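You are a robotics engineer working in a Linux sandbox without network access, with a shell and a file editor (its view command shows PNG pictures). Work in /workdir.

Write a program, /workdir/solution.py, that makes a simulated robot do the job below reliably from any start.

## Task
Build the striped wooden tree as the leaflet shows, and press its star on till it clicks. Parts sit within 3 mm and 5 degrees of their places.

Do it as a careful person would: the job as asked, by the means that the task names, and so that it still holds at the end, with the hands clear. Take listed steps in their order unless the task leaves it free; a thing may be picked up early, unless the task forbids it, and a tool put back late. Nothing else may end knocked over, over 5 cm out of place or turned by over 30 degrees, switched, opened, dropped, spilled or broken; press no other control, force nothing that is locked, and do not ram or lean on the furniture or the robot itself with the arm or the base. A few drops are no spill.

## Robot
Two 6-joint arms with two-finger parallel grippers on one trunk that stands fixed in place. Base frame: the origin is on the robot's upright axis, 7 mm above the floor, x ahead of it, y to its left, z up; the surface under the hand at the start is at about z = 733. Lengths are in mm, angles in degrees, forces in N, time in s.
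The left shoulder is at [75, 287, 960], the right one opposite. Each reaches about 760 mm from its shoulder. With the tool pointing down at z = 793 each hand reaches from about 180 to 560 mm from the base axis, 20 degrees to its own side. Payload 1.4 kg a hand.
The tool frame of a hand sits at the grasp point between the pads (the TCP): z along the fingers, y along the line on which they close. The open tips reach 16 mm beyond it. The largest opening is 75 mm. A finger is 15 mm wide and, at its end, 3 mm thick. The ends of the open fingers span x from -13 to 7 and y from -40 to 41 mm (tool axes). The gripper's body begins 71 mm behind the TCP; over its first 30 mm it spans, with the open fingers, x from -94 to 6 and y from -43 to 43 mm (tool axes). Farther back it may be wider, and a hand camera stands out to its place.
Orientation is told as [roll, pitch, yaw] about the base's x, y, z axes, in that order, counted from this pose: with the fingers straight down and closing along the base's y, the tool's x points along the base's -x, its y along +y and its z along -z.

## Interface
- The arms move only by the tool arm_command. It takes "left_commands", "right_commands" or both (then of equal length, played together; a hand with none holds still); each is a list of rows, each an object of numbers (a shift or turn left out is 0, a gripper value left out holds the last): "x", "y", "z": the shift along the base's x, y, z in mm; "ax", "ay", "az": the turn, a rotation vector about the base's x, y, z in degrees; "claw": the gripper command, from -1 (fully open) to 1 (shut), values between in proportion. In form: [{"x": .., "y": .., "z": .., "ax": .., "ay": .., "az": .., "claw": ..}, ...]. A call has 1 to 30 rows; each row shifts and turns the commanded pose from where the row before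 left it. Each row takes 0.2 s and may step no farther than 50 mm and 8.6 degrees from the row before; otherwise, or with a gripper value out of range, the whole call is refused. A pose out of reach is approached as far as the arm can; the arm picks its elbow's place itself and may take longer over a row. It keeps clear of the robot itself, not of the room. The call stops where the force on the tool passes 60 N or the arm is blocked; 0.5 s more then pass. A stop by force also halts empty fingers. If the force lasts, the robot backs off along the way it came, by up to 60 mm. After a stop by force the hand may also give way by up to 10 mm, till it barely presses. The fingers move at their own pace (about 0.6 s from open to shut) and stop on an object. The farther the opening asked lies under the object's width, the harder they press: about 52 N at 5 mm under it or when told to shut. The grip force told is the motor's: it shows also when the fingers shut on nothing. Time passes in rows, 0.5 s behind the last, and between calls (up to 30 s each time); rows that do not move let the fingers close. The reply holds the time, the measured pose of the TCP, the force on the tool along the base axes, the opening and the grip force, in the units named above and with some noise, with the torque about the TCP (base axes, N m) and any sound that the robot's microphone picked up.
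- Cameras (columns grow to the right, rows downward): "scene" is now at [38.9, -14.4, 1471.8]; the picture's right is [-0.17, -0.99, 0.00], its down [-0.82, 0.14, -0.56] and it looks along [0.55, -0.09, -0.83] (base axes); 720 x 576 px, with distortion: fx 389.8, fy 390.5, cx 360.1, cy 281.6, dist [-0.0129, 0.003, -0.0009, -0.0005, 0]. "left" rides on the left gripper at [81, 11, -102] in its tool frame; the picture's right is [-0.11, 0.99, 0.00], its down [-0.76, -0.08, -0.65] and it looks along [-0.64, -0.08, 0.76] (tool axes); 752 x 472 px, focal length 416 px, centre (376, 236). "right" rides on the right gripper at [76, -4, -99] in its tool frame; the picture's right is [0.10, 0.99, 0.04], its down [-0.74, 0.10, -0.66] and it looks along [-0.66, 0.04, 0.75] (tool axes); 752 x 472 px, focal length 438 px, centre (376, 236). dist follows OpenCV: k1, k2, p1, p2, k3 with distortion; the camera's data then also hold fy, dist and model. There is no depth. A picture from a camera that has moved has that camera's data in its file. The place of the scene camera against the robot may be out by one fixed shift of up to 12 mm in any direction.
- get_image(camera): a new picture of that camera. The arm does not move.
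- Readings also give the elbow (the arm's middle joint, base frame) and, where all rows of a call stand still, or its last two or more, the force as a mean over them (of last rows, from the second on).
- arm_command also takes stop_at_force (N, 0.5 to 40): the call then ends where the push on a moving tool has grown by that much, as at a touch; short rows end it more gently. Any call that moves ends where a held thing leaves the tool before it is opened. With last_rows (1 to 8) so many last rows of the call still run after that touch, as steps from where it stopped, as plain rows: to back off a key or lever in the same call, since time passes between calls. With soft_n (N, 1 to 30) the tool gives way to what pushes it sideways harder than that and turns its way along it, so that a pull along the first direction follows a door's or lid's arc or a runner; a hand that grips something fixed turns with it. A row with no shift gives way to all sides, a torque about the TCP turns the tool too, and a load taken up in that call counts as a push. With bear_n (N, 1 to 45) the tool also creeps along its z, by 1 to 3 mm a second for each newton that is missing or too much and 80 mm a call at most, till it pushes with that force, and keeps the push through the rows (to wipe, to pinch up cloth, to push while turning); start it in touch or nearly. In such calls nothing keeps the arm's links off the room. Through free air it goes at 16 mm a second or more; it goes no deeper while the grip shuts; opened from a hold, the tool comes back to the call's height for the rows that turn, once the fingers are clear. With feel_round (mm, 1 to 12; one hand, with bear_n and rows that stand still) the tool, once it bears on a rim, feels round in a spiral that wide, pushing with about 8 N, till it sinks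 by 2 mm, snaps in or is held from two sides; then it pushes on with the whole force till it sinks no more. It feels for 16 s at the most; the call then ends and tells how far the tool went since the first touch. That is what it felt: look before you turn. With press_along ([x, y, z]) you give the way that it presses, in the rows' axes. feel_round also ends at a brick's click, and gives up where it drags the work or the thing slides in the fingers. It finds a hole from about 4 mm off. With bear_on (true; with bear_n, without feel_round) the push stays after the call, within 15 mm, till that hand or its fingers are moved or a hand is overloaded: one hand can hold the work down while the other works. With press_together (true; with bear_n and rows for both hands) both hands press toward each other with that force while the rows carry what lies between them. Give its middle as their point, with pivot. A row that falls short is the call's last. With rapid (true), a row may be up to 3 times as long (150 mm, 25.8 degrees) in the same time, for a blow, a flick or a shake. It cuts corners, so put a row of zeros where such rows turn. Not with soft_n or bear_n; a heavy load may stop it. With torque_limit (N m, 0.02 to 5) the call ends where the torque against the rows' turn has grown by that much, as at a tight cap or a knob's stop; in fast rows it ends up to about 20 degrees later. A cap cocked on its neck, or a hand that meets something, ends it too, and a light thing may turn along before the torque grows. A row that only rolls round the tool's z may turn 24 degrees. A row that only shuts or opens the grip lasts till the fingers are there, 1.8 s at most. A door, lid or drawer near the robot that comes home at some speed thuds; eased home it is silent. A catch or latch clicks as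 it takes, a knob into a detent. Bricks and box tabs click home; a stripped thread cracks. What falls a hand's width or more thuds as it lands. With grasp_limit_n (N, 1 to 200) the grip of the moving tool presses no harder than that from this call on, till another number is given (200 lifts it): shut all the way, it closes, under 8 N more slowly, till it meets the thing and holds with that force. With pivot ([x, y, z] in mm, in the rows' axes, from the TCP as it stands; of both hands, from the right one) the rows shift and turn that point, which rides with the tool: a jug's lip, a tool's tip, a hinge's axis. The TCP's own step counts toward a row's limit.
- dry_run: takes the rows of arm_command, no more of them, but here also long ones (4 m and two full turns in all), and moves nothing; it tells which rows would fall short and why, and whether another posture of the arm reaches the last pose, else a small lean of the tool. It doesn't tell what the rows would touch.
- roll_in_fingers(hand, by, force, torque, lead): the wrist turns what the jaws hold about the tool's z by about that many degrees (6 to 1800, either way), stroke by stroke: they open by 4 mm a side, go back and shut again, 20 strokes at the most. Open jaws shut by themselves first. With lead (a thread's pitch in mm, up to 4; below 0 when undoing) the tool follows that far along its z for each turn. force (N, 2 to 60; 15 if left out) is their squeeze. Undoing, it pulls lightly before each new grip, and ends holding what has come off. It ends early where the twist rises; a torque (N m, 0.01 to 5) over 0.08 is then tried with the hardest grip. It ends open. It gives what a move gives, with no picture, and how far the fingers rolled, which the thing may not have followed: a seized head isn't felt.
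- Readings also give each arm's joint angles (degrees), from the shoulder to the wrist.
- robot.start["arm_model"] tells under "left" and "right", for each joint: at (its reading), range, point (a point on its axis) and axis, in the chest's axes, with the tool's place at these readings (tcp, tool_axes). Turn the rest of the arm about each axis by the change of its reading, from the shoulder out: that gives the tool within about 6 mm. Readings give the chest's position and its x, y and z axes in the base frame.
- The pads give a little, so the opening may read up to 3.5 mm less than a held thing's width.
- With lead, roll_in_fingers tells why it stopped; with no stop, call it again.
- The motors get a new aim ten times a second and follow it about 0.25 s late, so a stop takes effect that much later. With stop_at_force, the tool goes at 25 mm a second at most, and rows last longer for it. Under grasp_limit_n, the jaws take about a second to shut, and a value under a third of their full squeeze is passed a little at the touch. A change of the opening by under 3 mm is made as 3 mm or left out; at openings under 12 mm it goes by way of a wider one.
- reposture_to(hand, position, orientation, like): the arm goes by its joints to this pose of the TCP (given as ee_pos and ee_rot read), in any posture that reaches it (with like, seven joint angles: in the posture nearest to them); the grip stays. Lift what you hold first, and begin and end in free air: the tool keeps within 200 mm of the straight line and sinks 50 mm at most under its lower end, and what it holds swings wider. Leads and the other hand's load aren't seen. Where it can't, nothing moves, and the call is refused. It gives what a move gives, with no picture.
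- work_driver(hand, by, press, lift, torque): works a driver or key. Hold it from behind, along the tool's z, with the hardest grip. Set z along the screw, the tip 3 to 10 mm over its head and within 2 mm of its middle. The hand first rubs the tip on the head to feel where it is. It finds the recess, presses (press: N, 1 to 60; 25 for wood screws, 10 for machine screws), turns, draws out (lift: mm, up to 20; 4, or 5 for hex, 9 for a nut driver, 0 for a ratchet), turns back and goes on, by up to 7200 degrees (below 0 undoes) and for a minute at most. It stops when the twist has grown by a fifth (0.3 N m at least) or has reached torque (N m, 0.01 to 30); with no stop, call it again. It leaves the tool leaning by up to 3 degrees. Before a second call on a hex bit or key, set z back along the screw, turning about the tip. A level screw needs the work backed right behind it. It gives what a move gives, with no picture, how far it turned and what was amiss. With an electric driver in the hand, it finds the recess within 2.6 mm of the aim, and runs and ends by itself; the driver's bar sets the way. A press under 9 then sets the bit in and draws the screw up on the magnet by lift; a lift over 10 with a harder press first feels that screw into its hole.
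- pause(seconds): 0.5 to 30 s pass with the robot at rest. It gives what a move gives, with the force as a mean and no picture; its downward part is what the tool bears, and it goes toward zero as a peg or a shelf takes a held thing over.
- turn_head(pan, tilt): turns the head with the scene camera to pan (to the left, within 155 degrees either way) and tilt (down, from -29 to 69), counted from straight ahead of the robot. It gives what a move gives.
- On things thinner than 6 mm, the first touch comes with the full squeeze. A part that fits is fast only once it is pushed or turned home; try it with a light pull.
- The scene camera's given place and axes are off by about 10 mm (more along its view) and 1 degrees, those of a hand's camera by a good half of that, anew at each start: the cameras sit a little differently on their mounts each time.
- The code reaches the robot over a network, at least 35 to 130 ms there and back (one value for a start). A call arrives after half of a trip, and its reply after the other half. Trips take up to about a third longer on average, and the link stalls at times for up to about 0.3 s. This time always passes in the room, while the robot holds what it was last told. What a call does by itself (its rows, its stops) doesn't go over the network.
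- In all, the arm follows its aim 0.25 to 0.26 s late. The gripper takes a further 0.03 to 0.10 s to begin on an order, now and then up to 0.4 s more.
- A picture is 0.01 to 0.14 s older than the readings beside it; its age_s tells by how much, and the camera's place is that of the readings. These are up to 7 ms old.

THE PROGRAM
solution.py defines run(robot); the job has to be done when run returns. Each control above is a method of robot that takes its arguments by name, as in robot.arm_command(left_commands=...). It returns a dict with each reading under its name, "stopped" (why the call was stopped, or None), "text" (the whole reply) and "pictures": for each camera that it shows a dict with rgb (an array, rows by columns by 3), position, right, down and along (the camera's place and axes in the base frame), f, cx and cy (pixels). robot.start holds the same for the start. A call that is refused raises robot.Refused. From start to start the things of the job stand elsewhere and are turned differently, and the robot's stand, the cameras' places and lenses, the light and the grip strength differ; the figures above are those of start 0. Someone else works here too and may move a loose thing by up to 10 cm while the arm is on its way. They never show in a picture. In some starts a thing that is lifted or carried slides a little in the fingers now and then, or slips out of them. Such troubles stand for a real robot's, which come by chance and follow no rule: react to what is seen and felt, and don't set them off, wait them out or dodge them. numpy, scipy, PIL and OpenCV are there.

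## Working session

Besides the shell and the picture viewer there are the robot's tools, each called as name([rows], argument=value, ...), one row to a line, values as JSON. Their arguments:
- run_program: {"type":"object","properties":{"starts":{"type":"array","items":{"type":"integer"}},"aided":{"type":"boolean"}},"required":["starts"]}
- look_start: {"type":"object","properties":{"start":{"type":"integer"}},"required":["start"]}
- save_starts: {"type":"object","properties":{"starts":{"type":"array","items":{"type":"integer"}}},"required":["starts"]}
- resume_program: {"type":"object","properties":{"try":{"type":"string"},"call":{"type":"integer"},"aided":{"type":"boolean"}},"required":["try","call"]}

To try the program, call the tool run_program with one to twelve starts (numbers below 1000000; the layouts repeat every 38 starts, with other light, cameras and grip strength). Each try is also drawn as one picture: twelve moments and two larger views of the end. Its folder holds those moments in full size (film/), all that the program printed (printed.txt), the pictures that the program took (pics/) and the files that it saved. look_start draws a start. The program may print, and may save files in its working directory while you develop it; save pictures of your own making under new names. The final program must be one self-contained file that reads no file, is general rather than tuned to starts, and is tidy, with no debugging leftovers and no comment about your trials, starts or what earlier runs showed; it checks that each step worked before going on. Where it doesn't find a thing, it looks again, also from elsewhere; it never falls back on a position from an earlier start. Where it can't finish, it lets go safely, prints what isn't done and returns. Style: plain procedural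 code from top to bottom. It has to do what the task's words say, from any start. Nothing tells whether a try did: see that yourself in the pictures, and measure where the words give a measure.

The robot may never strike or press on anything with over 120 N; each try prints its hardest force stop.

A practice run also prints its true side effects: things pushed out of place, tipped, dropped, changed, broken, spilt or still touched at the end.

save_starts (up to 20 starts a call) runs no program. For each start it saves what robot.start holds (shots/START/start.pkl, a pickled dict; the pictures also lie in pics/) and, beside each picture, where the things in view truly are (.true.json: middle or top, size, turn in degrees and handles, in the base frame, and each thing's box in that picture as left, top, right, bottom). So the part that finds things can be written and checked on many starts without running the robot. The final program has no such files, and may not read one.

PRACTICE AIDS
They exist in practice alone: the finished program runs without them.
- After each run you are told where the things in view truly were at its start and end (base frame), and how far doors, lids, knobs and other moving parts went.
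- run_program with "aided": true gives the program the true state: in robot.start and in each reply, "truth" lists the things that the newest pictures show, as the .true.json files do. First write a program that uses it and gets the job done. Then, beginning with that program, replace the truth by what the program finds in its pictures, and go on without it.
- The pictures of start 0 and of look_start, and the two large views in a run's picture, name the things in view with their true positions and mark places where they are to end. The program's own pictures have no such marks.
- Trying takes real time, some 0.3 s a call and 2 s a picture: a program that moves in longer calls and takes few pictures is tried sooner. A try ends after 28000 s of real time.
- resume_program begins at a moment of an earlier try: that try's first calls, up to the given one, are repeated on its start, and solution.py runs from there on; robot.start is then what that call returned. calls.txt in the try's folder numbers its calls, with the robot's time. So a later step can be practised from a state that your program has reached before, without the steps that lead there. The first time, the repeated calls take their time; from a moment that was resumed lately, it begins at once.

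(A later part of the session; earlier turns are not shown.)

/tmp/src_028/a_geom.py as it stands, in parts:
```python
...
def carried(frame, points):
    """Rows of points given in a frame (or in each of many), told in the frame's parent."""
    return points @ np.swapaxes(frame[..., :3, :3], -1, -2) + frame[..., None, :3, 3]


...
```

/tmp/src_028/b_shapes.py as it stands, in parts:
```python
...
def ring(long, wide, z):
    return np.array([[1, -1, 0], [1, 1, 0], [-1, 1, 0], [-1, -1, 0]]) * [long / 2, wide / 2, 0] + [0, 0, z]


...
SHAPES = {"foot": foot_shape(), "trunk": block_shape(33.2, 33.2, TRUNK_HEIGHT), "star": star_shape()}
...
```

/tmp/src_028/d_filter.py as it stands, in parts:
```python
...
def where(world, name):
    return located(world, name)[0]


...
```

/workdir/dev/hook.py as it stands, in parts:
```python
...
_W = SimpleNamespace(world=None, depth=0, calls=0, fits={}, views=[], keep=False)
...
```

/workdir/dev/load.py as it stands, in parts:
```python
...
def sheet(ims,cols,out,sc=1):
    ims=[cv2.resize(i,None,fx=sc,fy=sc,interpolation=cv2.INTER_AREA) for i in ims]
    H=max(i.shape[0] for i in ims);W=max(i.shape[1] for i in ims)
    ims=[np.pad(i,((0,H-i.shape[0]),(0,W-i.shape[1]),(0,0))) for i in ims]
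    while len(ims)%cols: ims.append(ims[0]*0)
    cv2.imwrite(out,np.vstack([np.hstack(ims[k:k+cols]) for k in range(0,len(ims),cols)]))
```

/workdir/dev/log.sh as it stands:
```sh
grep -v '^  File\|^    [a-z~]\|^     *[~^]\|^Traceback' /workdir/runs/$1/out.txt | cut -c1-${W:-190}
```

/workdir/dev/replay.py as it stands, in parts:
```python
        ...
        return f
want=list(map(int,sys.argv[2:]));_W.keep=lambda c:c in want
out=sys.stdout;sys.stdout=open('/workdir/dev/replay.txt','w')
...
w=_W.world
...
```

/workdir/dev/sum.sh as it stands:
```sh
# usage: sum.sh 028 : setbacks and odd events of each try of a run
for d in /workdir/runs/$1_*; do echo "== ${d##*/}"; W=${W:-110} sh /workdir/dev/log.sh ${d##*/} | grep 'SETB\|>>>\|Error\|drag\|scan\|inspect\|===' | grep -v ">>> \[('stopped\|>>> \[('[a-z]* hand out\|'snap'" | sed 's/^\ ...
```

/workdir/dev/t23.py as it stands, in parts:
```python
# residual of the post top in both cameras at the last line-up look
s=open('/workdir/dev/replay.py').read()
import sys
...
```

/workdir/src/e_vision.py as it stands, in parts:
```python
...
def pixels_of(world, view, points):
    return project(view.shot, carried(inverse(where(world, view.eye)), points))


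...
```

run_program(starts=[269,272,283,285,289,291,292,293,298,299])

```text
start 269: the program ran to its end; ended at 1275 s after 729 calls; force stops 0; side effects: none; picture: runs/031_start269/film.png
truly, at the start (base frame, mm): tree foot middle [491.0, 149.0, 840.0], turned 54.0 degrees; tree trunk middle [359.0, 128.0, 756.0], turned 68.0 degrees; green tree slat middle [393.0, 311.0, 752.0], turned -78.0 degrees; red tree slat middle [441.0, -226.0, 752.0], turned 12.0 degrees; teal tree slat middle [397.0, -51.0, 752.0], turned -77.0 degrees; orange tree slat middle [230.0, 136.0, 750.0], turned 99.0 degrees; cream tree slat middle [503.0, 293.0, 752.0], turned 4.0 degrees; purple tree slat middle [244.0, -135.0, 751.0], turned 106.0 degrees; blue tree slat middle [329.0, 266.0, 752.0], turned -65.0 degrees; pink tree slat middle [308.0, -232.0, 752.0], turned 79.0 degrees; tree star middle [317.0, 25.0, 775.0], turned 102.0 degrees; tree parts board middle [387.0, 95.0, 745.0], turned -88.0 degrees
truly, at the end (base frame, mm): tree foot middle [442.0, 86.0, 840.0], turned 37.0 degrees; tree trunk middle [442.0, 86.0, 778.0], turned -143.0 degrees; green tree slat middle [442.0, 86.0, 799.0], turned 37.0 degrees; red tree slat middle [442.0, 86.0, 815.0], turned 37.0 degrees; teal tree slat middle [442.0, 86.0, 832.0], turned -144.0 degrees; orange tree slat middle [442.0, 86.0, 849.0], turned 37.0 degrees; cream tree slat middle [442.0, 86.0, 866.0], turned 37.0 degrees; purple tree slat middle [442.0, 86.0, 883.0], turned 37.0 degrees; blue tree slat middle [442.0, 86.0, 899.0], turned 37.0 degrees; pink tree slat middle [442.0, 86.0, 916.0], turned 37.0 degrees; tree star middle [442.0, 86.0, 958.0], turned -143.0 degrees
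The tree is built and its star has clicked on.

start 272: the program ran to its end; ended at 804 s after 452 calls; force stops 0; side effects: none; picture: runs/031_start272/film.png
truly, at the start (base frame, mm): tree foot middle [435.0, -3.0, 856.0], turned 140.0 degrees; tree trunk middle [332.0, -17.0, 766.0], turned 36.0 degrees; green tree slat middle [444.0, 246.0, 762.0], turned 91.0 degrees; red tree slat middle [308.0, -353.0, 762.0], turned 78.0 degrees; teal tree slat middle [459.0, -180.0, 762.0], turned -46.0 degrees; orange tree slat middle [332.0, 198.0, 762.0], turned 168.0 degrees; cream tree slat middle [551.0, 247.0, 762.0], turned -117.0 degrees; purple tree slat middle [323.0, -103.0, 762.0], turned -115.0 degrees; blue tree slat middle [303.0, 279.0, 762.0], turned -142.0 degrees; pink tree slat middle [195.0, -133.0, 762.0], turned -105.0 degrees; tree star middle [263.0, -76.0, 786.0], turned 76.0 degrees; tree parts board middle [368.0, 1.0, 754.0], turned -104.0 degrees; tree leaflet middle [654.0, -92.0, 880.0], turned -102.0 degrees
truly, at the end (base frame, mm): tree foot middle [306.0, 81.0, 856.0], turned 179.0 degrees; tree trunk middle [306.0, 80.0, 790.0], turned -1.0 degrees; green tree slat middle [306.0, 81.0, 811.0], turned -1.0 degrees; red tree slat middle [306.0, 81.0, 829.0], turned 179.0 degrees; teal tree slat middle [306.0, 81.0, 847.0], turned -1.0 degrees; orange tree slat middle [306.0, 81.0, 865.0], turned 179.0 degrees; cream tree slat middle [306.0, 81.0, 883.0], turned 179.0 degrees; purple tree slat middle [306.0, 81.0, 901.0], turned -1.0 degrees; blue tree slat middle [306.0, 80.0, 919.0], turned 179.0 degrees; pink tree slat middle [306.0, 81.0, 936.0], turned 179.0 degrees; tree star middle [306.0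, 81.0, 981.0], turned -1.0 degrees
The tree is built and its star has clicked on.

start 283: the program ran to its end; ended at 854 s after 515 calls; force stops 0; side effects: none; picture: runs/031_start283/film.png
truly, at the start (base frame, mm): tree foot middle [513.0, 48.0, 838.0], turned 23.0 degrees; tree trunk middle [370.0, 102.0, 754.0], turned 77.0 degrees; green tree slat middle [445.0, 291.0, 750.0], turned 31.0 degrees; red tree slat middle [633.0, -230.0, 749.0], turned 18.0 degrees; teal tree slat middle [483.0, -95.0, 750.0], turned 7.0 degrees; orange tree slat middle [298.0, 45.0, 750.0], turned -102.0 degrees; cream tree slat middle [242.0, 279.0, 750.0], turned 71.0 degrees; purple tree slat middle [519.0, -259.0, 750.0], turned -83.0 degrees; blue tree slat middle [309.0, 231.0, 750.0], turned 28.0 degrees; pink tree slat middle [317.0, -154.0, 750.0], turned -134.0 degrees; tree star middle [356.0, -52.0, 773.0], turned 97.0 degrees; tree parts board middle [424.0, 36.0, 743.0], turned -80.0 degrees; tree leaflet middle [720.0, 177.0, 869.0], turned -84.0 degrees
truly, at the end (base frame, mm): tree foot middle [447.0, 36.0, 838.0], turned 27.0 degrees; tree trunk middle [447.0, 36.0, 776.0], turned -153.0 degrees; green tree slat middle [447.0, 36.0, 797.0], turned 27.0 degrees; red tree slat middle [447.0, 36.0, 813.0], turned 27.0 degrees; teal tree slat middle [447.0, 36.0, 830.0], turned 26.0 degrees; orange tree slat middle [447.0, 36.0, 847.0], turned -153.0 degrees; cream tree slat middle [447.0, 36.0, 863.0], turned -153.0 degrees; purple tree slat middle [447.0, 36.0, 880.0], turned 27.0 degrees; blue tree slat middle [447.0, 36.0, 897.0], turned -152.0 degrees; pink tree slat middle [447.0, 36.0, 914.0], turned -152.0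 degrees; tree star middle [447.0, 36.0, 955.0], turned 26.0 degrees; painted t-shirt middle [493.0, 631.0, 768.0], its own corners (two of the hem, then the upper outer ends) [[570.0, 651.0, 738.0], [501.0, 629.0, 738.0], [427.0, 719.0, 737.0], [562.0, 566.0, 737.0]], the middle of its top edge [407.0, 637.0, 741.0], 20% lying open
The tree is built and its star has clicked on.

start 285: the program ran to its end; ended at 826 s after 481 calls; force stops 0; side effects: none; picture: runs/031_start285/film.png
truly, at the start (base frame, mm): tree foot middle [474.0, 109.0, 835.0], turned 18.0 degrees; tree trunk middle [306.0, 147.0, 749.0], turned -24.0 degrees; green tree slat middle [522.0, -269.0, 745.0], turned -178.0 degrees; red tree slat middle [356.0, 300.0, 745.0], turned 116.0 degrees; teal tree slat middle [484.0, -115.0, 745.0], turned -42.0 degrees; orange tree slat middle [294.0, 31.0, 745.0], turned 70.0 degrees; cream tree slat middle [475.0, 288.0, 745.0], turned 99.0 degrees; purple tree slat middle [318.0, -187.0, 745.0], turned -128.0 degrees; blue tree slat middle [319.0, 269.0, 745.0], turned -53.0 degrees; pink tree slat middle [547.0, -9.0, 745.0], turned 33.0 degrees; tree star middle [352.0, -89.0, 769.0], turned 110.0 degrees; tree parts board middle [405.0, 46.0, 738.0], turned -76.0 degrees; tree leaflet middle [726.0, 84.0, 863.0], turned -84.0 degrees
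truly, at the end (base frame, mm): tree foot middle [471.0, 109.0, 835.0], turned 19.0 degrees; green tree slat middle [471.0, 109.0, 793.0], turned -160.0 degrees; red tree slat middle [470.0, 109.0, 810.0], turned -160.0 degrees; teal tree slat middle [471.0, 109.0, 827.0], turned 19.0 degrees; orange tree slat middle [471.0, 109.0, 844.0], turned 20.0 degrees; cream tree slat middle [471.0, 109.0, 861.0], turned -161.0 degrees; purple tree slat middle [471.0, 109.0, 878.0], turned -161.0 degrees; blue tree slat middle [471.0, 109.0, 896.0], turned 19.0 degrees; pink tree slat middle [471.0, 109.0, 913.0], turned 20.0 degrees; tree star middle [471.0, 109.0, 955.0], turned -159.0 degrees; painted t-shirt middle [446.0, 644.0, 763.0], its own corners (two of the hem, then the upper outer ends) [[522.0, 667.0, 732.0], [454.0, 642.0, 732.0], [375.0, 728.0, 732.0], [518.0, 582.0, 732.0]], the middle of its top edge [359.0, 646.0, 736.0], 20% lying open
The tree is built and its star has clicked on.

start 289: the program ran to its end; ended at 913 s after 526 calls; force stops 0; side effects: none; picture: runs/031_start289/film.png
truly, at the start (base frame, mm): tree foot middle [593.0, -29.0, 850.0], turned -82.0 degrees; tree trunk middle [405.0, -39.0, 761.0], turned -116.0 degrees; green tree slat middle [503.0, 228.0, 757.0], turned 104.0 degrees; red tree slat middle [571.0, -162.0, 757.0], turned -44.0 degrees; teal tree slat middle [495.0, -364.0, 757.0], turned -127.0 degrees; orange tree slat middle [364.0, 40.0, 757.0], turned -120.0 degrees; cream tree slat middle [586.0, 174.0, 757.0], turned -87.0 degrees; purple tree slat middle [327.0, -260.0, 757.0], turned 89.0 degrees; blue tree slat middle [439.0, 169.0, 757.0], turned -31.0 degrees; pink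 tree slat middle [622.0, -292.0, 756.0], turned 150.0 degrees; tree star middle [386.0, -142.0, 782.0], turned 88.0 degrees; tree parts board middle [474.0, -47.0, 750.0], turned -92.0 degrees
truly, at the end (base frame, mm): tree foot middle [477.0, 45.0, 850.0], turned -144.0 degrees; tree trunk middle [477.0, 45.0, 785.0], turned -144.0 degrees; green tree slat middle [477.0, 45.0, 806.0], turned -144.0 degrees; red tree slat middle [477.0, 45.0, 824.0], turned 36.0 degrees; teal tree slat middle [477.0, 45.0, 842.0], turned -144.0 degrees; orange tree slat middle [477.0, 45.0, 859.0], turned -144.0 degrees; cream tree slat middle [477.0, 45.0, 877.0], turned 36.0 degrees; purple tree slat middle [477.0, 45.0, 895.0], turned 36.0 degrees; blue tree slat middle [477.0, 45.0, 913.0], turned 36.0 degrees; pink tree slat middle [477.0, 45.0, 930.0], turned -144.0 degrees; tree star middle [477.0, 45.0, 974.0], turned 36.0 degrees
The tree is built and its star has clicked on.

start 291: the program ran to its end; ended at 847 s after 488 calls; force stops 0; side effects: none; picture: runs/031_start291/film.png
truly, at the start (base frame, mm): tree foot middle [331.0, 46.0, 857.0], turned 80.0 degrees; tree trunk middle [421.0, -18.0, 768.0], turned -114.0 degrees; green tree slat middle [489.0, 249.0, 764.0], turned 74.0 degrees; red tree slat middle [297.0, -106.0, 764.0], turned 79.0 degrees; teal tree slat middle [535.0, -287.0, 764.0], turned 104.0 degrees; orange tree slat middle [380.0, 338.0, 764.0], turned -134.0 degrees; cream tree slat middle [409.0, 169.0, 764.0], turned -106.0 degrees; purple tree slat middle [465.0, -332.0, 764.0], turned -163.0 degrees; blue tree slat middle [578.0, 197.0, 764.0], turned 121.0 degrees; pink tree slat middle [544.0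, -153.0, 764.0], turned 117.0 degrees; tree star middle [353.0, -94.0, 788.0], turned 80.0 degrees; tree parts board middle [435.0, -7.0, 756.0], turned -97.0 degrees
truly, at the end (base frame, mm): tree foot middle [330.0, 47.0, 857.0], turned 81.0 degrees; tree trunk middle [330.0, 47.0, 791.0], turned -100.0 degrees; green tree slat middle [330.0, 47.0, 813.0], turned -100.0 degrees; red tree slat middle [330.0, 47.0, 831.0], turned 80.0 degrees; teal tree slat middle [330.0, 47.0, 849.0], turned -100.0 degrees; orange tree slat middle [330.0, 47.0, 867.0], turned 81.0 degrees; cream tree slat middle [330.0, 47.0, 884.0], turned -99.0 degrees; purple tree slat middle [330.0, 47.0, 902.0], turned -99.0 degrees; blue tree slat middle [330.0, 47.0, 920.0], turned 81.0 degrees; pink tree slat middle [330.0, 47.0, 938.0], turned -99.0 degrees; tree star middle [330.0, 47.0, 982.0], turned 81.0 degrees
The tree is built and its star has clicked on.

start 292: the program ran to its end; ended at 833 s after 488 calls; force stops 0; side effects: none; picture: runs/031_start292/film.png
truly, at the start (base frame, mm): tree foot middle [554.0, -137.0, 842.0], turned -122.0 degrees; tree trunk middle [391.0, -50.0, 756.0], turned -72.0 degrees; green tree slat middle [514.0, 263.0, 747.0], turned -128.0 degrees; red tree slat middle [262.0, -240.0, 753.0], turned -128.0 degrees; teal tree slat middle [389.0, -293.0, 753.0], turned -44.0 degrees; orange tree slat middle [629.0, 115.0, 753.0], turned 29.0 degrees; cream tree slat middle [448.0, -210.0, 753.0], turned 6.0 degrees; purple tree slat middle [297.0, -381.0, 753.0], turned -147.0 degrees; blue tree slat middle [421.0, 77.0, 753.0], turned -91.0 degrees; pink tree slat middle [352.0, -175.0, 753.0], turned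 -58.0 degrees; tree star middle [323.0, -125.0, 776.0], turned 53.0 degrees; tree parts board middle [444.0, -99.0, 746.0], turned -127.0 degrees; tree leaflet middle [676.0, -297.0, 871.0], turned -134.0 degrees; stamper parts board middle [495.0, -138.0, 586.0], turned 53.0 degrees
truly, at the end (base frame, mm): tree foot middle [526.0, -79.0, 842.0], turned 143.0 degrees; tree trunk middle [526.0, -79.0, 779.0], turned 143.0 degrees; green tree slat middle [526.0, -79.0, 800.0], turned 143.0 degrees; red tree slat middle [526.0, -79.0, 816.0], turned -37.0 degrees; teal tree slat middle [526.0, -79.0, 833.0], turned -37.0 degrees; orange tree slat middle [526.0, -79.0, 850.0], turned -37.0 degrees; cream tree slat middle [526.0, -79.0, 867.0], turned -38.0 degrees; purple tree slat middle [526.0, -79.0, 884.0], turned -37.0 degrees; blue tree slat middle [526.0, -79.0, 901.0], turned -37.0 degrees; pink tree slat middle [526.0, -79.0, 918.0], turned 143.0 degrees; tree star middle [526.0, -79.0, 960.0], turned -38.0 degrees
The tree is built and its star has clicked on.

start 293: the program ran to its end; ended at 880 s after 503 calls; force stops 0; side effects: none; picture: runs/031_start293/film.png
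truly, at the start (base frame, mm): tree foot middle [550.0, 53.0, 842.0], turned 126.0 degrees; tree trunk middle [427.0, 54.0, 757.0], turned 55.0 degrees; green tree slat middle [305.0, 269.0, 753.0], turned 92.0 degrees; red tree slat middle [509.0, -255.0, 753.0], turned 62.0 degrees; teal tree slat middle [525.0, -72.0, 753.0], turned -10.0 degrees; orange tree slat middle [378.0, 264.0, 753.0], turned -69.0 degrees; cream tree slat middle [530.0, 251.0, 753.0], turned 120.0 degrees; purple tree slat middle [456.0, -259.0, 753.0], turned 51.0 degrees; blue tree slat middle [315.0, 135.0, 753.0], turned 61.0 degrees; pink tree slat middle [313.0, -201.0, 753.0], turned 85.0 degrees; tree star middle [364.0, -99.0, 776.0], turned 93.0 degrees; tree parts board middle [440.0, -1.0, 746.0], turned -87.0 degrees
truly, at the end (base frame, mm): tree foot middle [488.0, 111.0, 842.0], turned -142.0 degrees; tree trunk middle [488.0, 111.0, 779.0], turned 37.0 degrees; green tree slat middle [487.0, 111.0, 800.0], turned 37.0 degrees; red tree slat middle [488.0, 111.0, 817.0], turned 37.0 degrees; teal tree slat middle [488.0, 111.0, 834.0], turned 37.0 degrees; orange tree slat middle [487.0, 111.0, 851.0], turned 37.0 degrees; cream tree slat middle [488.0, 111.0, 868.0], turned -143.0 degrees; purple tree slat middle [488.0, 111.0, 885.0], turned 37.0 degrees; blue tree slat middle [488.0, 111.0, 902.0], turned -143.0 degrees; pink tree slat middle [488.0, 111.0, 919.0], turned 37.0 degrees; tree star middle [488.0, 111.0, 961.0], turned -142.0 degrees
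The tree is built and its star has clicked on.

start 298: the program ran to its end; ended at 1052 s after 577 calls; force stops 0; side effects: none; picture: runs/031_start298/film.png
truly, at the start (base frame, mm): tree foot middle [401.0, -35.0, 839.0], turned -41.0 degrees; tree trunk middle [288.0, -66.0, 753.0], turned 83.0 degrees; green tree slat middle [440.0, 199.0, 749.0], turned 84.0 degrees; red tree slat middle [434.0, -356.0, 749.0], turned 26.0 degrees; teal tree slat middle [226.0, -153.0, 749.0], turned 75.0 degrees; orange tree slat middle [276.0, 144.0, 749.0], turned 53.0 degrees; cream tree slat middle [554.0, 98.0, 743.0], turned 80.0 degrees; purple tree slat middle [403.0, -227.0, 749.0], turned 131.0 degrees; blue tree slat middle [365.0, 146.0, 749.0], turned -24.0 degrees; pink tree slat middle [190.0, -237.0, 749.0], turned -178.0 degrees; tree star middle [265.0, -143.0, 773.0], turned 80.0 degrees; tree parts board middle [361.0, -64.0, 742.0], turned -100.0 degrees; tree leaflet middle [676.0, -73.0, 867.0], turned -102.0 degrees
truly, at the end (base frame, mm): tree foot middle [426.0, -78.0, 839.0], turned -1.0 degrees; tree trunk middle [426.0, -78.0, 776.0], turned 180.0 degrees; green tree slat middle [426.0, -78.0, 797.0], turned 0.0 degrees; red tree slat middle [426.0, -78.0, 814.0], turned -1.0 degrees; teal tree slat middle [426.0, -78.0, 831.0], turned -1.0 degrees; orange tree slat middle [426.0, -78.0, 848.0], turned -1.0 degrees; cream tree slat middle [426.0, -78.0, 865.0], turned 179.0 degrees; purple tree slat middle [426.0, -78.0, 882.0], turned 179.0 degrees; blue tree slat middle [426.0, -78.0, 899.0], turned -1.0 degrees; pink tree slat middle [426.0, -78.0, 916.0], turned -2.0 degrees; tree star middle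 [426.0, -78.0, 958.0], turned -1.0 degrees
The tree is built and its star has clicked on.

start 299: the program ran to its end; ended at 912 s after 503 calls; force stops 0; side effects: none; picture: runs/031_start299/film.png
truly, at the start (base frame, mm): tree foot middle [555.0, -2.0, 855.0], turned -81.0 degrees; tree trunk middle [442.0, 1.0, 766.0], turned 80.0 degrees; green tree slat middle [581.0, 190.0, 762.0], turned 64.0 degrees; red tree slat middle [544.0, -393.0, 762.0], turned -160.0 degrees; teal tree slat middle [440.0, -253.0, 762.0], turned -70.0 degrees; orange tree slat middle [334.0, 70.0, 762.0], turned 65.0 degrees; cream tree slat middle [368.0, 280.0, 762.0], turned 107.0 degrees; purple tree slat middle [358.0, -235.0, 762.0], turned 33.0 degrees; blue tree slat middle [347.0, -75.0, 762.0], turned -107.0 degrees; pink tree slat middle [339.0, -158.0, 762.0], turned -125.0 degrees; tree star middle [391.0, -111.0, 786.0], turned 72.0 degrees; tree parts board middle [475.0, -40.0, 754.0], turned -92.0 degrees
truly, at the end (base frame, mm): tree foot middle [518.0, -64.0, 855.0], turned -14.0 degrees; green tree slat middle [517.0, -64.0, 811.0], turned -14.0 degrees; red tree slat middle [517.0, -64.0, 829.0], turned 164.0 degrees; teal tree slat middle [517.0, -64.0, 847.0], turned -14.0 degrees; orange tree slat middle [517.0, -64.0, 865.0], turned -14.0 degrees; cream tree slat middle [517.0, -64.0, 883.0], turned 165.0 degrees; purple tree slat middle [517.0, -64.0, 901.0], turned -14.0 degrees; blue tree slat middle [517.0, -64.0, 918.0], turned -14.0 degrees; pink tree slat middle [517.0, -64.0, 936.0], turned 166.0 degrees; tree star middle [518.0, -64.0, 980.0], turned -15.0 degrees
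The tree is built and its star has clicked on.
```

```bash
cd /workdir && cp -r src /tmp/src_031 && sh dev/sum.sh 031; grep -c wiggle runs/031_*/out.txt
```

```text
== 031_start269
  79 ! the trunk part did not go onto the post
 103 inspect_tree trunk
 183 ! the green part did not go onto the post
 211 ! the green part did not go onto the post
 224 ! the green part did not go onto the post
 275 ! the green part did not go onto the post
 297 ! the green part did not go onto the post
 312 ! the green part did not go onto the post
 721 ! the left arm fell short
== 031_start272
== 031_start283
 101 ! the foot is not where it was
 119 ! the trunk part did not go onto the post
 136 >>> [('heard', 'thud')]
== 031_start285
  45 ! stopped in row 7 (left hand): the held thing left the tool
== 031_start289
 449 ! stopped in row 6 (right hand): the arm was blocked
 452 ! the star did not click
 484 ! stopped in row 6 (right hand): the arm was blocked
 487 ! the star did not click
 519 ! stopped in row 6 (right hand): the arm was blocked
== 031_start291
  86 ! the right hand finds no place to look from
  88 ! the right hand finds no place to look from
  90 ! the right hand finds no place to look from
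 120 ! the right hand finds no place to look from
 122 ! the right hand finds no place to look from
 124 ! the right hand finds no place to look from
== 031_start292
== 031_start293
 383 ! stopped in row 14 (left hand): the held thing left the tool
== 031_start298
 286 drag cream
 323 ! the left arm can't reach that far
 452 ! the pink part lies elsewhere than was thought
 454 drag pink
 461 ! the pink part lies elsewhere than was thought
== 031_start299
 190 ! the teal part lies elsewhere than was thought
 193 drag teal
 199 ! the teal part lies elsewhere than was thought
runs/031_start269/out.txt:3
runs/031_start272/out.txt:2
runs/031_start283/out.txt:4
runs/031_start285/out.txt:2
runs/031_start289/out.txt:5
runs/031_start291/out.txt:0
runs/031_start292/out.txt:1
runs/031_start293/out.txt:2
runs/031_start298/out.txt:1
runs/031_start299/out.txt:3
```

View /workdir/runs/031_start269/film.png

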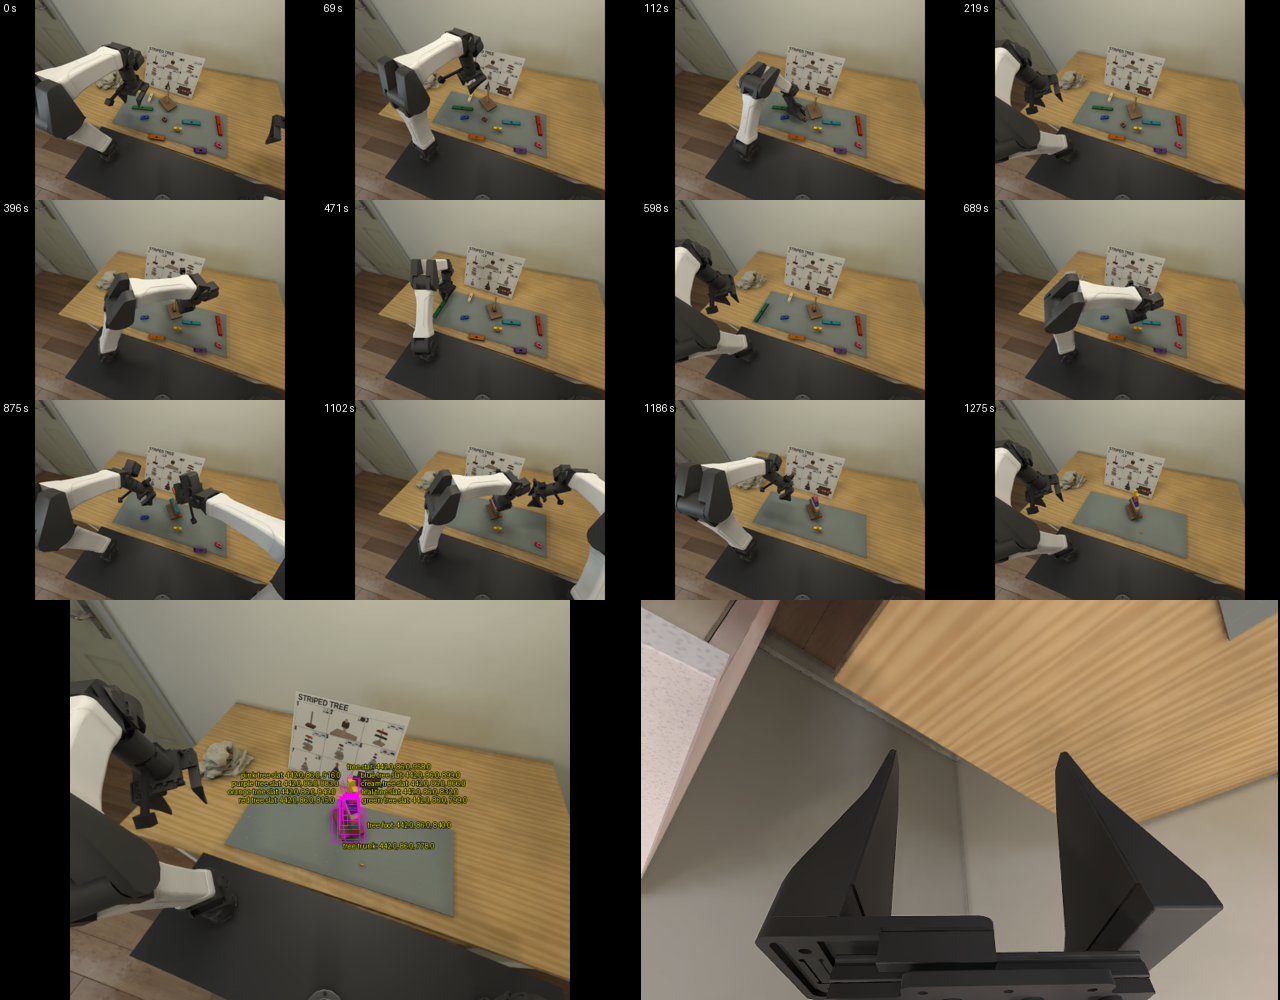

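```bash
cd /workdir && W=150 sh dev/log.sh 031_start269 | awk '($1>=66 && $1<=108) || ($1>=170 && $1<=226)' | grep -v "settled\|slid" | head -90; python dev/replay.py 031_start269 182 183 210 211
```

```text
  69   137   look left 9 trunk:0.98/0 inhand [14.4  0.4 26.3] post [-1.   1.1 29.7  0.4 -0.2  0.3]
  70   137   look right 7 trunk:0.97/5 inhand [14.3  0.4 27.3] post [-1.2  1.2 28.2  0.7  0.3  0.2]
  74   143   look left 9 trunk:0.87/3 inhand [14.6  0.3 25.4] post [-1.9  0.1  6.6 -1.  -1.4  0.1]
  75   143   look right 7 trunk:0.97/5 inhand [14.5  0.4 26.7] post [-1.8 -0.   4.9 -1.1 -1.4  0. ]
  75   143  dip left trunk
  78   146  look left 8 !trunk:0.58/20 inhand [14.5  0.4 26.8] post [ 2.3  2.8  0.7  1.  -1.9  0.1]
  79   146  look right 6 !trunk:0.54/8 inhand [14.  -0.2 17.6] post [-2.7 -1.1  6.6 -8.1 11.1  0.5]
  79   146  SETBACK the trunk part did not go onto the post
  83   157 look scene 8  inhand [14.  -0.2 17.6] post [-0.4  0.9 29.9 -0.4  0.1  0.2]
  83   157 put_down left trunk
  87   169  look left 5 !foot:0.46/15 trunk:0.59/15 inhand [14.4 -0.2 20.5]
  98   185  let_go left trunk
  99   186   fingers 36 36.5 0.0
 100   189  forget trunk
 103   194 look scene 10  
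 103   194 inspect_tree trunk
 106   200  look left 6  
 106   200  forget trunk
 170   320 look left 3 green:0.98/0 inhand [33.3  0.  20.1]
 170   320 thread left green
 170   320  line_up left green
 175   340   look left 7 green:1.00/0 inhand [33.4  0.2 19.9] post [ 2.6  2.  30.2  0.7 -0.4  0.1]
 176   340   look right 7 green:0.95/3 inhand [33.2  0.2 19.8] post [ 2.2  1.9 30.8  1.  -0.8 -0. ]
 179   344   look left 7 green:0.97/2 inhand [33.   0.1 19.2] post [-0.7  1.3  5.3  0.2 -3.4  0.4]
 180   344   look right 7 green:0.96/5 inhand [33.1  0.1 19.8] post [-0.5  1.4  4.3 -0.1 -2.7  0.3]
 180   344  dip left green
 182   346  look left 8 green:0.93/0 inhand [33.2  0.1 19.6] post [ 4.5  4.9  2.   3.1 -4.  -0. ]
 183   346  look right 7 green:0.97/1 inhand [33.1  0.1 19.6] post [ 3.9  4.5  1.9  3.2 -4.1  0.2]
 183   346  SETBACK the green part did not go onto the post
 187   357 look scene 9  inhand [33.1  0.1 19.7] post [ 2.   0.3 30.3  0.2 -0.4 -0.2]
 187   357 thread left green
 187   357  line_up left green
 189   364   look left 7 green:0.99/2 inhand [32.9  0.1 19.1] post [ 1.8  0.2 31.1  1.  -1.  -0.5]
 190   364   look right 7 green:0.92/3 inhand [33.   0.2 19.6] post [ 1.3  0.3 30.3  0.6 -0.4 -0.4]
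 195   371   look left 7 green:0.94/1 inhand [32.9  0.2 19.2] post [-0.1  2.9  7.2 -0.1 -2.6  0.4]
 196   371   look right 7 green:0.95/4 inhand [33.1  0.2 19.8] post [-0.2  3.   6.2 -0.4 -1.9  0.4]
 207   384   look left 7 green:0.98/2 inhand [32.9  0.1 19.1] post [-1.3  0.6  7.6 -0.3 -2.8  0.2]
 208   384   look right 7 green:0.96/5 inhand [33.   0.1 19.7] post [-1.   0.7  6.4 -0.6 -2.2  0.3]
 208   384  dip left green
 210   385  look left 8 green:0.91/2 inhand [32.8  0.1 19. ] post [ 5.   3.7  2.2  3.  -4.1  0.5]
 211   385  look right 7 green:0.95/8 inhand [32.9  0.2 19.7] post [ 4.7  3.8  1.1  2.5 -3.3  0.5]
 211   385  SETBACK the green part did not go onto the post
 215   396 look scene 9  inhand [32.9  0.2 19.7] post [ 0.4 -0.3 28.1  0.2 -0.1 -0.2]
 215   396 thread left green
 215   396  line_up left green
 217   403   look left 7 green:0.99/2 inhand [32.8  0.1 19. ] post [ 0.1 -0.6 28.9  1.  -0.5 -0.4]
 218   403   look right 7 green:0.94/4 inhand [32.8  0.1 19.7] post [-0.4 -0.6 27.8  0.5  0.1 -0.3]
 220   407   look left 7 green:0.99/2 inhand [32.8  0.1 19.1] post [-1.   1.2  4.7 -0.3 -2.3  0.1]
 221   407   look right 7 green:0.96/7 inhand [32.9  0.1 19.8] post [-1.   1.2  3.4 -0.7 -1.6  0. ]
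 221   407  dip left green
 223   408  look left 8 green:0.91/2 inhand [32.8  0.1 19.1] post [ 5.7  4.8  1.9  2.5 -3.5 -0.1]
 224   408  look right 7 green:0.96/6 inhand [32.9  0.1 19.5] post [ 5.2  4.8  1.1  2.1 -2.9  0.1]
 224   408  SETBACK the green part did not go onto the post
```

View /workdir/dev/a.png

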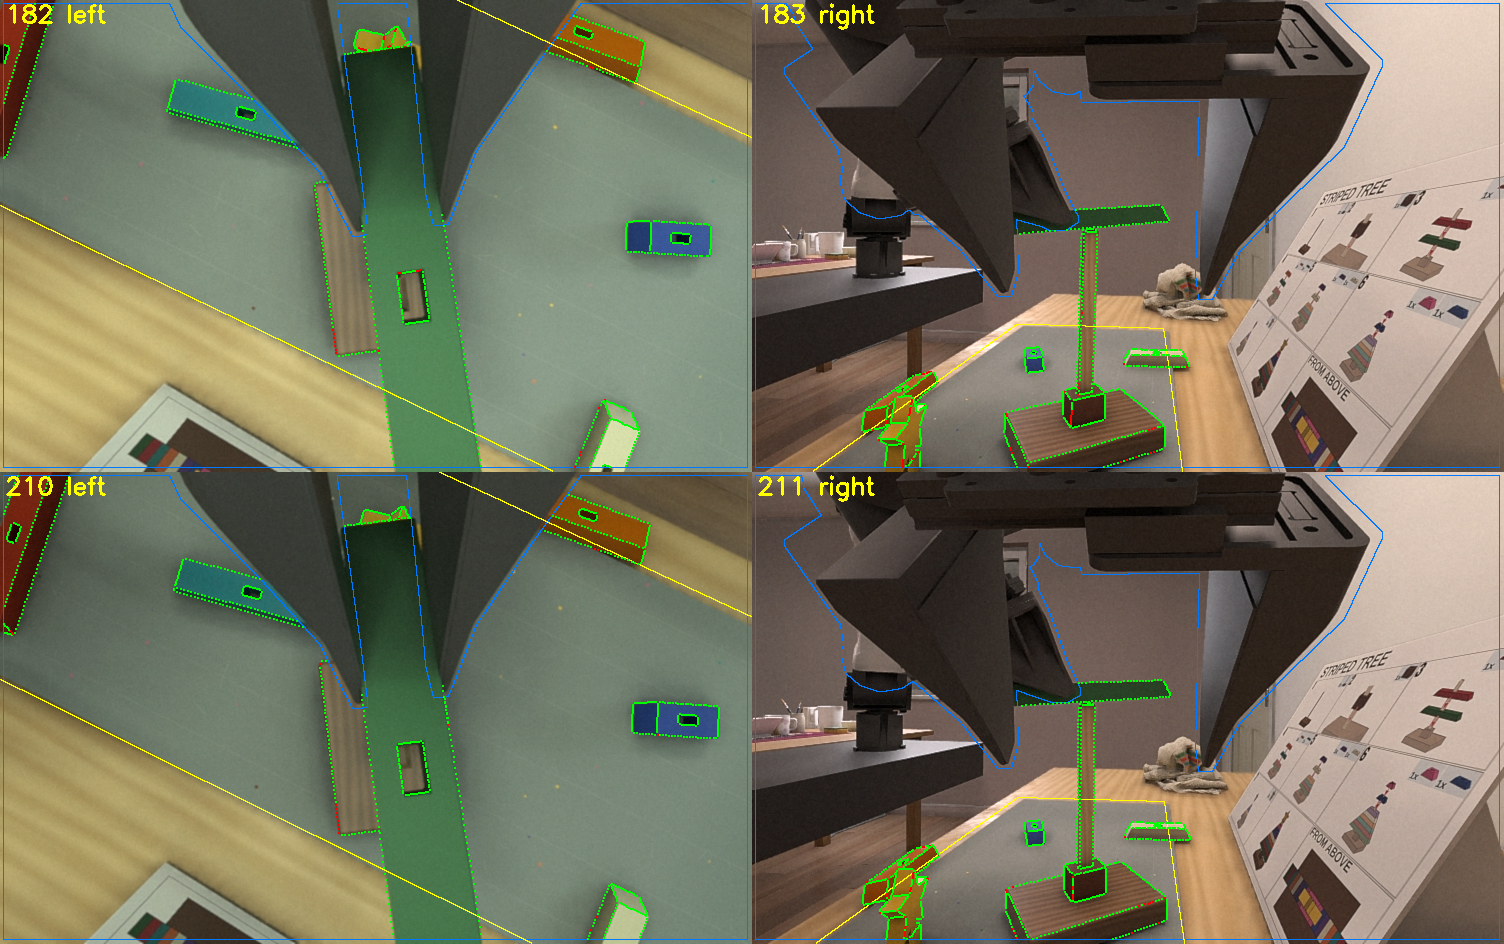

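```bash
cd /workdir && cat dev/joints.py; python dev/joints.py 031_start269 left 177 182 | cut -c1-200;  python dev/joints.py 031_start269 left 191 210 | cut -c1-200; python dev/joints.py 031_start269 left 219 223 | cut -c1-200;  W=150 sh dev/log.sh 031_start269 | awk '($1>=268 && $1<=380)' | grep -B1 -A2 "dip" | head -70
```

```text
# usage: joints.py run hand first last
exec(open('/workdir/dev/load.py').read())
np.set_printoptions(precision=2, suppress=True, linewidth=220)
RUN=glob.glob('/workdir/runs/'+sys.argv[1])[0]; hand=sys.argv[2]; a,b=int(sys.argv[3]),int(sys.argv[4])
f=open(RUN+'/rec.pkl','rb');L=[]
while True:
    try: L.append(pickle.load(f))
    except EOFError: break
aim=read_pose(L[0][2],hand); prev=None
for i,(n,k,v) in enumerate(L):
    if n=='arm_command' and hand+'_commands' in k:
        aims=[]
        for r in k[hand+'_commands']:
            R=Rotation.from_rotvec([r['ax'],r['ay'],r['az']],degrees=True).as_matrix()
            aim=pose(aim[:3,3]+[r['x'],r['y'],r['z']],R@aim[:3,:3]); aims.append(joints_for(hand,aim))
        j=joints_for(hand,read_pose(v,hand))
        if a<=i<=b:
            print(i,len(aims),'cmd',aims[0]-prev,'last',aims[-1]-j,'moved',j-prev,'at',j.round(1), v['text'][:int(os.environ.get('T',0))])
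        if v['stopped'] or 'out of reach' in v['text']: aim=read_pose(v,hand)
        prev=j
177 11 cmd [-0.05 -1.58  0.67 -0.8  -0.48  0.27] last [-0.18 -1.78  0.08 -0.16 -0.16 -0.2 ] moved [-0.22 -1.47  8.38 -8.93  0.03  0.05] at [-50.3  25.6  86.6  61.9  59.7  93.1] 
178 3 cmd [-0.9  -0.39 -0.3   0.97 -2.18 -1.49] last [-0.23 -0.51 -0.22  0.28 -0.87 -0.21] moved [-0.23  0.11 -0.08  0.09 -0.34 -0.4 ] at [-50.5  25.7  86.5  62.   59.4  92.7] 
181 3 cmd [-0.02  5.07 -0.46  0.25 -0.53 -0.03] last [ 0.09 -0.   -0.44  0.3   2.58 -0.09] moved [-0.1   1.68 -0.02 -0.09 -3.11  0.07] at [-50.6  27.4  86.5  61.9  56.3  92.8] 
191 11 cmd [-0.04 -1.61  0.61 -0.76 -0.57 -0.4 ] last [-0.12 -1.7   0.74 -0.59 -0.79 -0.58] moved [-0.23 -1.22  7.6  -8.34 -0.01 -0.64] at [-49.8  25.4  85.8  62.3  61.   93.4] 
192 3 cmd [-0.63 -0.39 -0.3   1.38 -2.25 -1.51] last [-0.15 -0.5  -0.2   0.51 -0.76 -0.16] moved [-0.12  0.11 -0.1   0.15 -0.45 -0.49] at [-49.9  25.5  85.7  62.5  60.5  92.9] 
193 3 cmd [-0.48 -0.39 -0.3   1.49 -1.73  0.01] last [-0.17 -0.49 -0.17  0.46 -0.71  0.07] moved [-0.01  0.1  -0.13  0.15 -0.11 -0.06] at [-49.9  25.6  85.5  62.6  60.4  92.9] 
194 3 cmd [-0.5  -0.39 -0.3   1.61 -0.45  0.01] last [-0.18 -0.35 -0.43  0.33 -0.43 -0.01] moved [ 0.   -0.05  0.13  0.26  0.    0.01] at [-49.9  25.6  85.7  62.9  60.4  92.9] 
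197 3 cmd [-0.92 -0.27 -0.52 -2.13  0.35 -1.17] last [-0.17 -0.24 -0.51  0.97 -0.18 -0.48] moved [-0.21 -0.03 -0.01 -1.28 -0.    0.04] at [-50.1  25.6  85.7  61.6  60.4  92.9] 
198 3 cmd [ 0.   -0.39 -0.3   2.73 -0.45 -1.24] last [-0.1  -0.43 -0.29  0.   -0.44 -0.18] moved [ 0.06  0.04 -0.01  1.37 -0.01 -0.21] at [-50.1  25.6  85.7  63.   60.4  92.7] 
199 3 cmd [-0.65 -0.4  -0.31 -2.17 -0.45  0.78] last [-0.14 -0.38 -0.31  0.38 -0.47  0.27] moved [-0.09 -0.02  0.01 -0.98 -0.    0.07] at [-50.2  25.6  85.7  62.   60.4  92.8] 
200 3 cmd [ 0.   -0.39 -0.3   2.06 -0.45  0.01] last [-0.08 -0.39 -0.32 -0.06 -0.46  0.05] moved [ 0.06 -0.    0.02  1.05  0.   -0.04] at [-50.1  25.6  85.7  63.   60.4  92.7] 
201 3 cmd [-0.61 -0.4  -0.31 -2.04 -0.45  0.76] last [-0.21 -0.37 -0.32  0.36 -0.45  0.33] moved [ 0.01 -0.02  0.02 -1.04 -0.01  0.01] at [-50.1  25.6  85.7  62.   60.4  92.8] 
202 3 cmd [-0.68 -0.39 -0.3   1.84 -0.45  0.78] last [-0.15 -0.39 -0.31  0.58 -0.46  0.22] moved [-0.05 -0.    0.01  0.37  0.02  0.12] at [-50.1  25.6  85.7  62.4  60.4  92.9] 
203 3 cmd [ 0.   -0.39 -0.3   1.55 -0.45 -1.1 ] last [-0.09 -0.43 -0.22  0.04 -0.43 -0.04] moved [ 0.06  0.03 -0.09  0.54 -0.02 -0.27] at [-50.1  25.6  85.6  62.9  60.4  92.6] 
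204 3 cmd [-0.7  -0.4  -0.3  -1.53  0.39  0.94] last [-0.17 -0.4  -0.32 -0.08 -0.13  0.24] moved [-0.03  0.01  0.02 -0.41  0.02  0.25] at [-50.1  25.6  85.6  62.5  60.4  92.8] 
205 3 cmd [-0.68 -0.39 -0.3   1.36 -0.45 -0.97] last [-0.26 -0.35 -0.34  0.5  -0.45 -0.29] moved [ 0.08 -0.05  0.04  0.01 -0.   -0.02] at [-50.   25.5  85.7  62.5  60.4  92.8] 
206 3 cmd [-0.9  -0.39 -0.3   1.46 -0.45  0.01] last [-0.19 -0.41 -0.26  0.35 -0.43  0.03] moved [-0.06  0.02 -0.04  0.11 -0.   -0.01] at [-50.1  25.6  85.6  62.6  60.4  92.8] 
209 3 cmd [-0.02  5.07 -0.43  0.3  -0.56 -0.11] last [-0.01 -0.47 -0.04  0.3   1.95 -0.09] moved [-0.02  2.15 -0.39 -0.04 -2.51 -0.01] at [-50.1  27.7  85.2  62.6  57.9  92.8] 
219 12 cmd [ 0.01 -1.5   0.51 -0.59 -0.73 -0.17] last [ 0.03 -1.89  0.48 -0.62 -0.77 -0.19] moved [-0.18 -1.41  8.05 -8.56 -0.59 -0.43] at [-49.7  25.3  86.2  62.2  61.2  93.5] 
222 3 cmd [-0.01  4.84 -0.41  0.22 -0.53 -0.04] last [-0.18 -0.09 -0.03  0.2   1.89 -0.2 ] moved [ 0.17  1.75 -0.38 -0.02 -2.42  0.17] at [-49.6  27.1  85.8  62.2  58.8  93.7] 
 272   495   look right 7 green:0.87/3 inhand [62.8  0.1 17.1] post [-0.9  1.5  6.5 -0.4 -2.1  0.4]
 272   495  dip left green
 274   497  look left 9 green:0.99/0 inhand [62.7  0.1 17.1] post [ 2.5  4.7  0.9  2.8 -3.1  0.3]
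 275   497  look right 7 green:0.87/1 inhand [62.8  0.1 16.9] post [ 2.5  4.7  0.8  2.7 -2.9  0.2]
--
 294   528   look right 7 green:0.97/3 inhand [62.8  0.1 17.1] post [-0.9  1.2  6.6 -0.7 -2.2  0.2]
 294   528  dip left green
 296   530  look left 8 green:0.96/1 !trunk:0.51/2 inhand [62.7  0.1 17.1] post [ 2.1  3.6  1.3  2.  -3.1  0.5]
 297   530  look right 7 green:0.95/2 inhand [62.8  0.1 17.1] post [ 2.2  3.7  0.9  1.8 -2.8  0.2]
--
 308   551   look right 7 green:0.97/7 inhand [62.9  0.2 17.6] post [-1.   0.7  5.6 -0.7 -2.1 -0.1]
 308   551  dip left green
 311   554  look left 9 green:0.96/1 inhand [62.7  0.2 17.1] post [ 6.4  6.8  1.7  4.  -4.1 -0.3]
 312   554  look right 7 green:0.94/2 inhand [62.7  0.3 17.1] post [ 6.1  6.9  1.3  3.9 -3.7 -0.3]
```

```bash
cd /workdir; W=150 sh dev/log.sh 031_start269 | awk '($1>=313)' | grep -B1 -A1 " dip" | cut -c1-130 | head -44; cat > dev/t24.py <<'EOF'
# zoom on the post top in given looks
s=open('/workdir/dev/replay.py').read()
s=s.replace("want=list(","""_l0=look; _I=[]
def look(w,c):
    v=_l0(w,c)
    if _W.calls in want:
        top=carried(where(w,'foot'),SHAPES['foot'].bodies[1]*w.scale); px=pixels_of(w,v,top); c0=px[8:].mean(0); k=6
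        im=cv2.warpAffine(v.shot['rgb'][...,::-1].copy(),np.c_[np.eye(2)*k,250-k*c0],(500,500),flags=cv2.INTER_CUBIC)
        q=lambda P:(k*(P-c0)+250).round().astype(np.int32)
        for r in (px[4:8],px[8:]): cv2.polylines(im,[q(r)],True,(0,0,255),1)
        for i in range(4): cv2.polylines(im,[q(px[[i,i+4]])],False,(0,0,255),1)
        n=w.offered
        for z in (0,SHAPES[n].size[2]): cv2.polylines(im,[q(pixels_of(w,v,carried(where(w,n),ring(14.3,7.4,z)*w.scale)))],True,(255,255,0),1)
        im=im[::-1,::-1].copy(); cv2.putText(im,'%d %s'%(_W.calls,c),(5,22),0,.8,(0,255,255),2); _I.append(im)
    return v
want=list(""")
exec(s)
sheet(_I,3,'/workdir/dev/a.png')
EOF
python dev/t24.py 031_start269 179 180 207 208 271 272
```

```text
 385   666   look right 7 green:0.84/8 inhand [31.7  0.1 18.8] post [-0.8  1.3  5.8 -1.  -2.5  0.1]
 385   666  dip left green
 387   668  look left 7 green:0.98/3 inhand [31.8  0.2 18. ] post [-0.9  0.9 -8.4  0.5 -1.6 -0.2]
--
 427   740   look left 7 red:0.98/1 inhand [-56.3   0.2  18.7] post [-0.9  0.2  5.4  1.2 -1.2 -0.2]
 427   740  dip right red
 430   744  look right 4 red:1.00/0 inhand [-57.    0.1  19. ] post [ -0.4  -0.1 -10.3  -0.1  -0.4  -0.5]
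--
 464   807   look left 7 teal:0.98/1 inhand [-49.8  -0.1  18.8] post [-0.3 -0.3  4.1  1.3 -0.9  0. ]
 464   807  dip right teal
 466   808  look right 4 teal:0.97/0 inhand [-49.9  -0.   18.8] post [-0.3 -0.4 -7.3  0.6 -0.2  0.1]
--
 502   875   look left 9 orange:0.99/1 inhand [-40.5  -0.1  19.4] post [ 0.  -1.5  9.4  1.5 -1.6  0. ]
 502   875  dip right orange
 505   878  look right 4 orange:0.97/0 inhand [-40.8  -0.1  19.6] post [ 0.6 -0.5 -7.6  0.5 -0.7 -0. ]
--
 537   937   look right 9 cream:1.00/2 inhand [-17.6   0.   21.5] post [-1.2  0.9  4.7 -0.4 -2.  -0.1]
 537   937  dip left cream
 539   940   wiggle left cream
--
 579  1016   look left 10 purple:0.97/1 inhand [-23.5  -0.1  19.3] post [-0.6 -0.7  9.3  1.6 -1.4 -0. ]
 579  1016  dip right purple
 581  1019   wiggle right purple
--
 629  1100   look right 10 blue:0.91/1 inhand [10.5  0.2 19.7] post [-0.2  0.4  6.2 -0.8 -2.4  0. ]
 629  1100  dip left blue
 631  1102  look left 9 blue:1.00/1 inhand [10.4  0.3 19.8] post [ 0.   0.1 -8.5  0.4 -1.4 -0. ]
--
 669  1170   look left 11 pink:0.97/1 inhand [-10.2  -0.   17.9] post [-0.  -1.5  6.   1.2 -1.1  0.4]
 669  1170  dip right pink
 671  1172  look right 6 pink:0.95/0 inhand [-10.4  -0.1  18. ] post [  0.4  -0.2 -10.2   0.2  -0.4   0.3]
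--
 712  1243   look right 11 star:0.89/10 inhand [ 3.5 -0.6 40.2] post [-1.3 -0.3  4.9 -0.6 -2.1  0.1]
 712  1243  dip left star
 715  1246  look left 4 star:0.87/1 inhand [ 2.9 -0.5 40.3] post [-0.6 -1.  -8.5  0.2 -0.8 -0.2]
```

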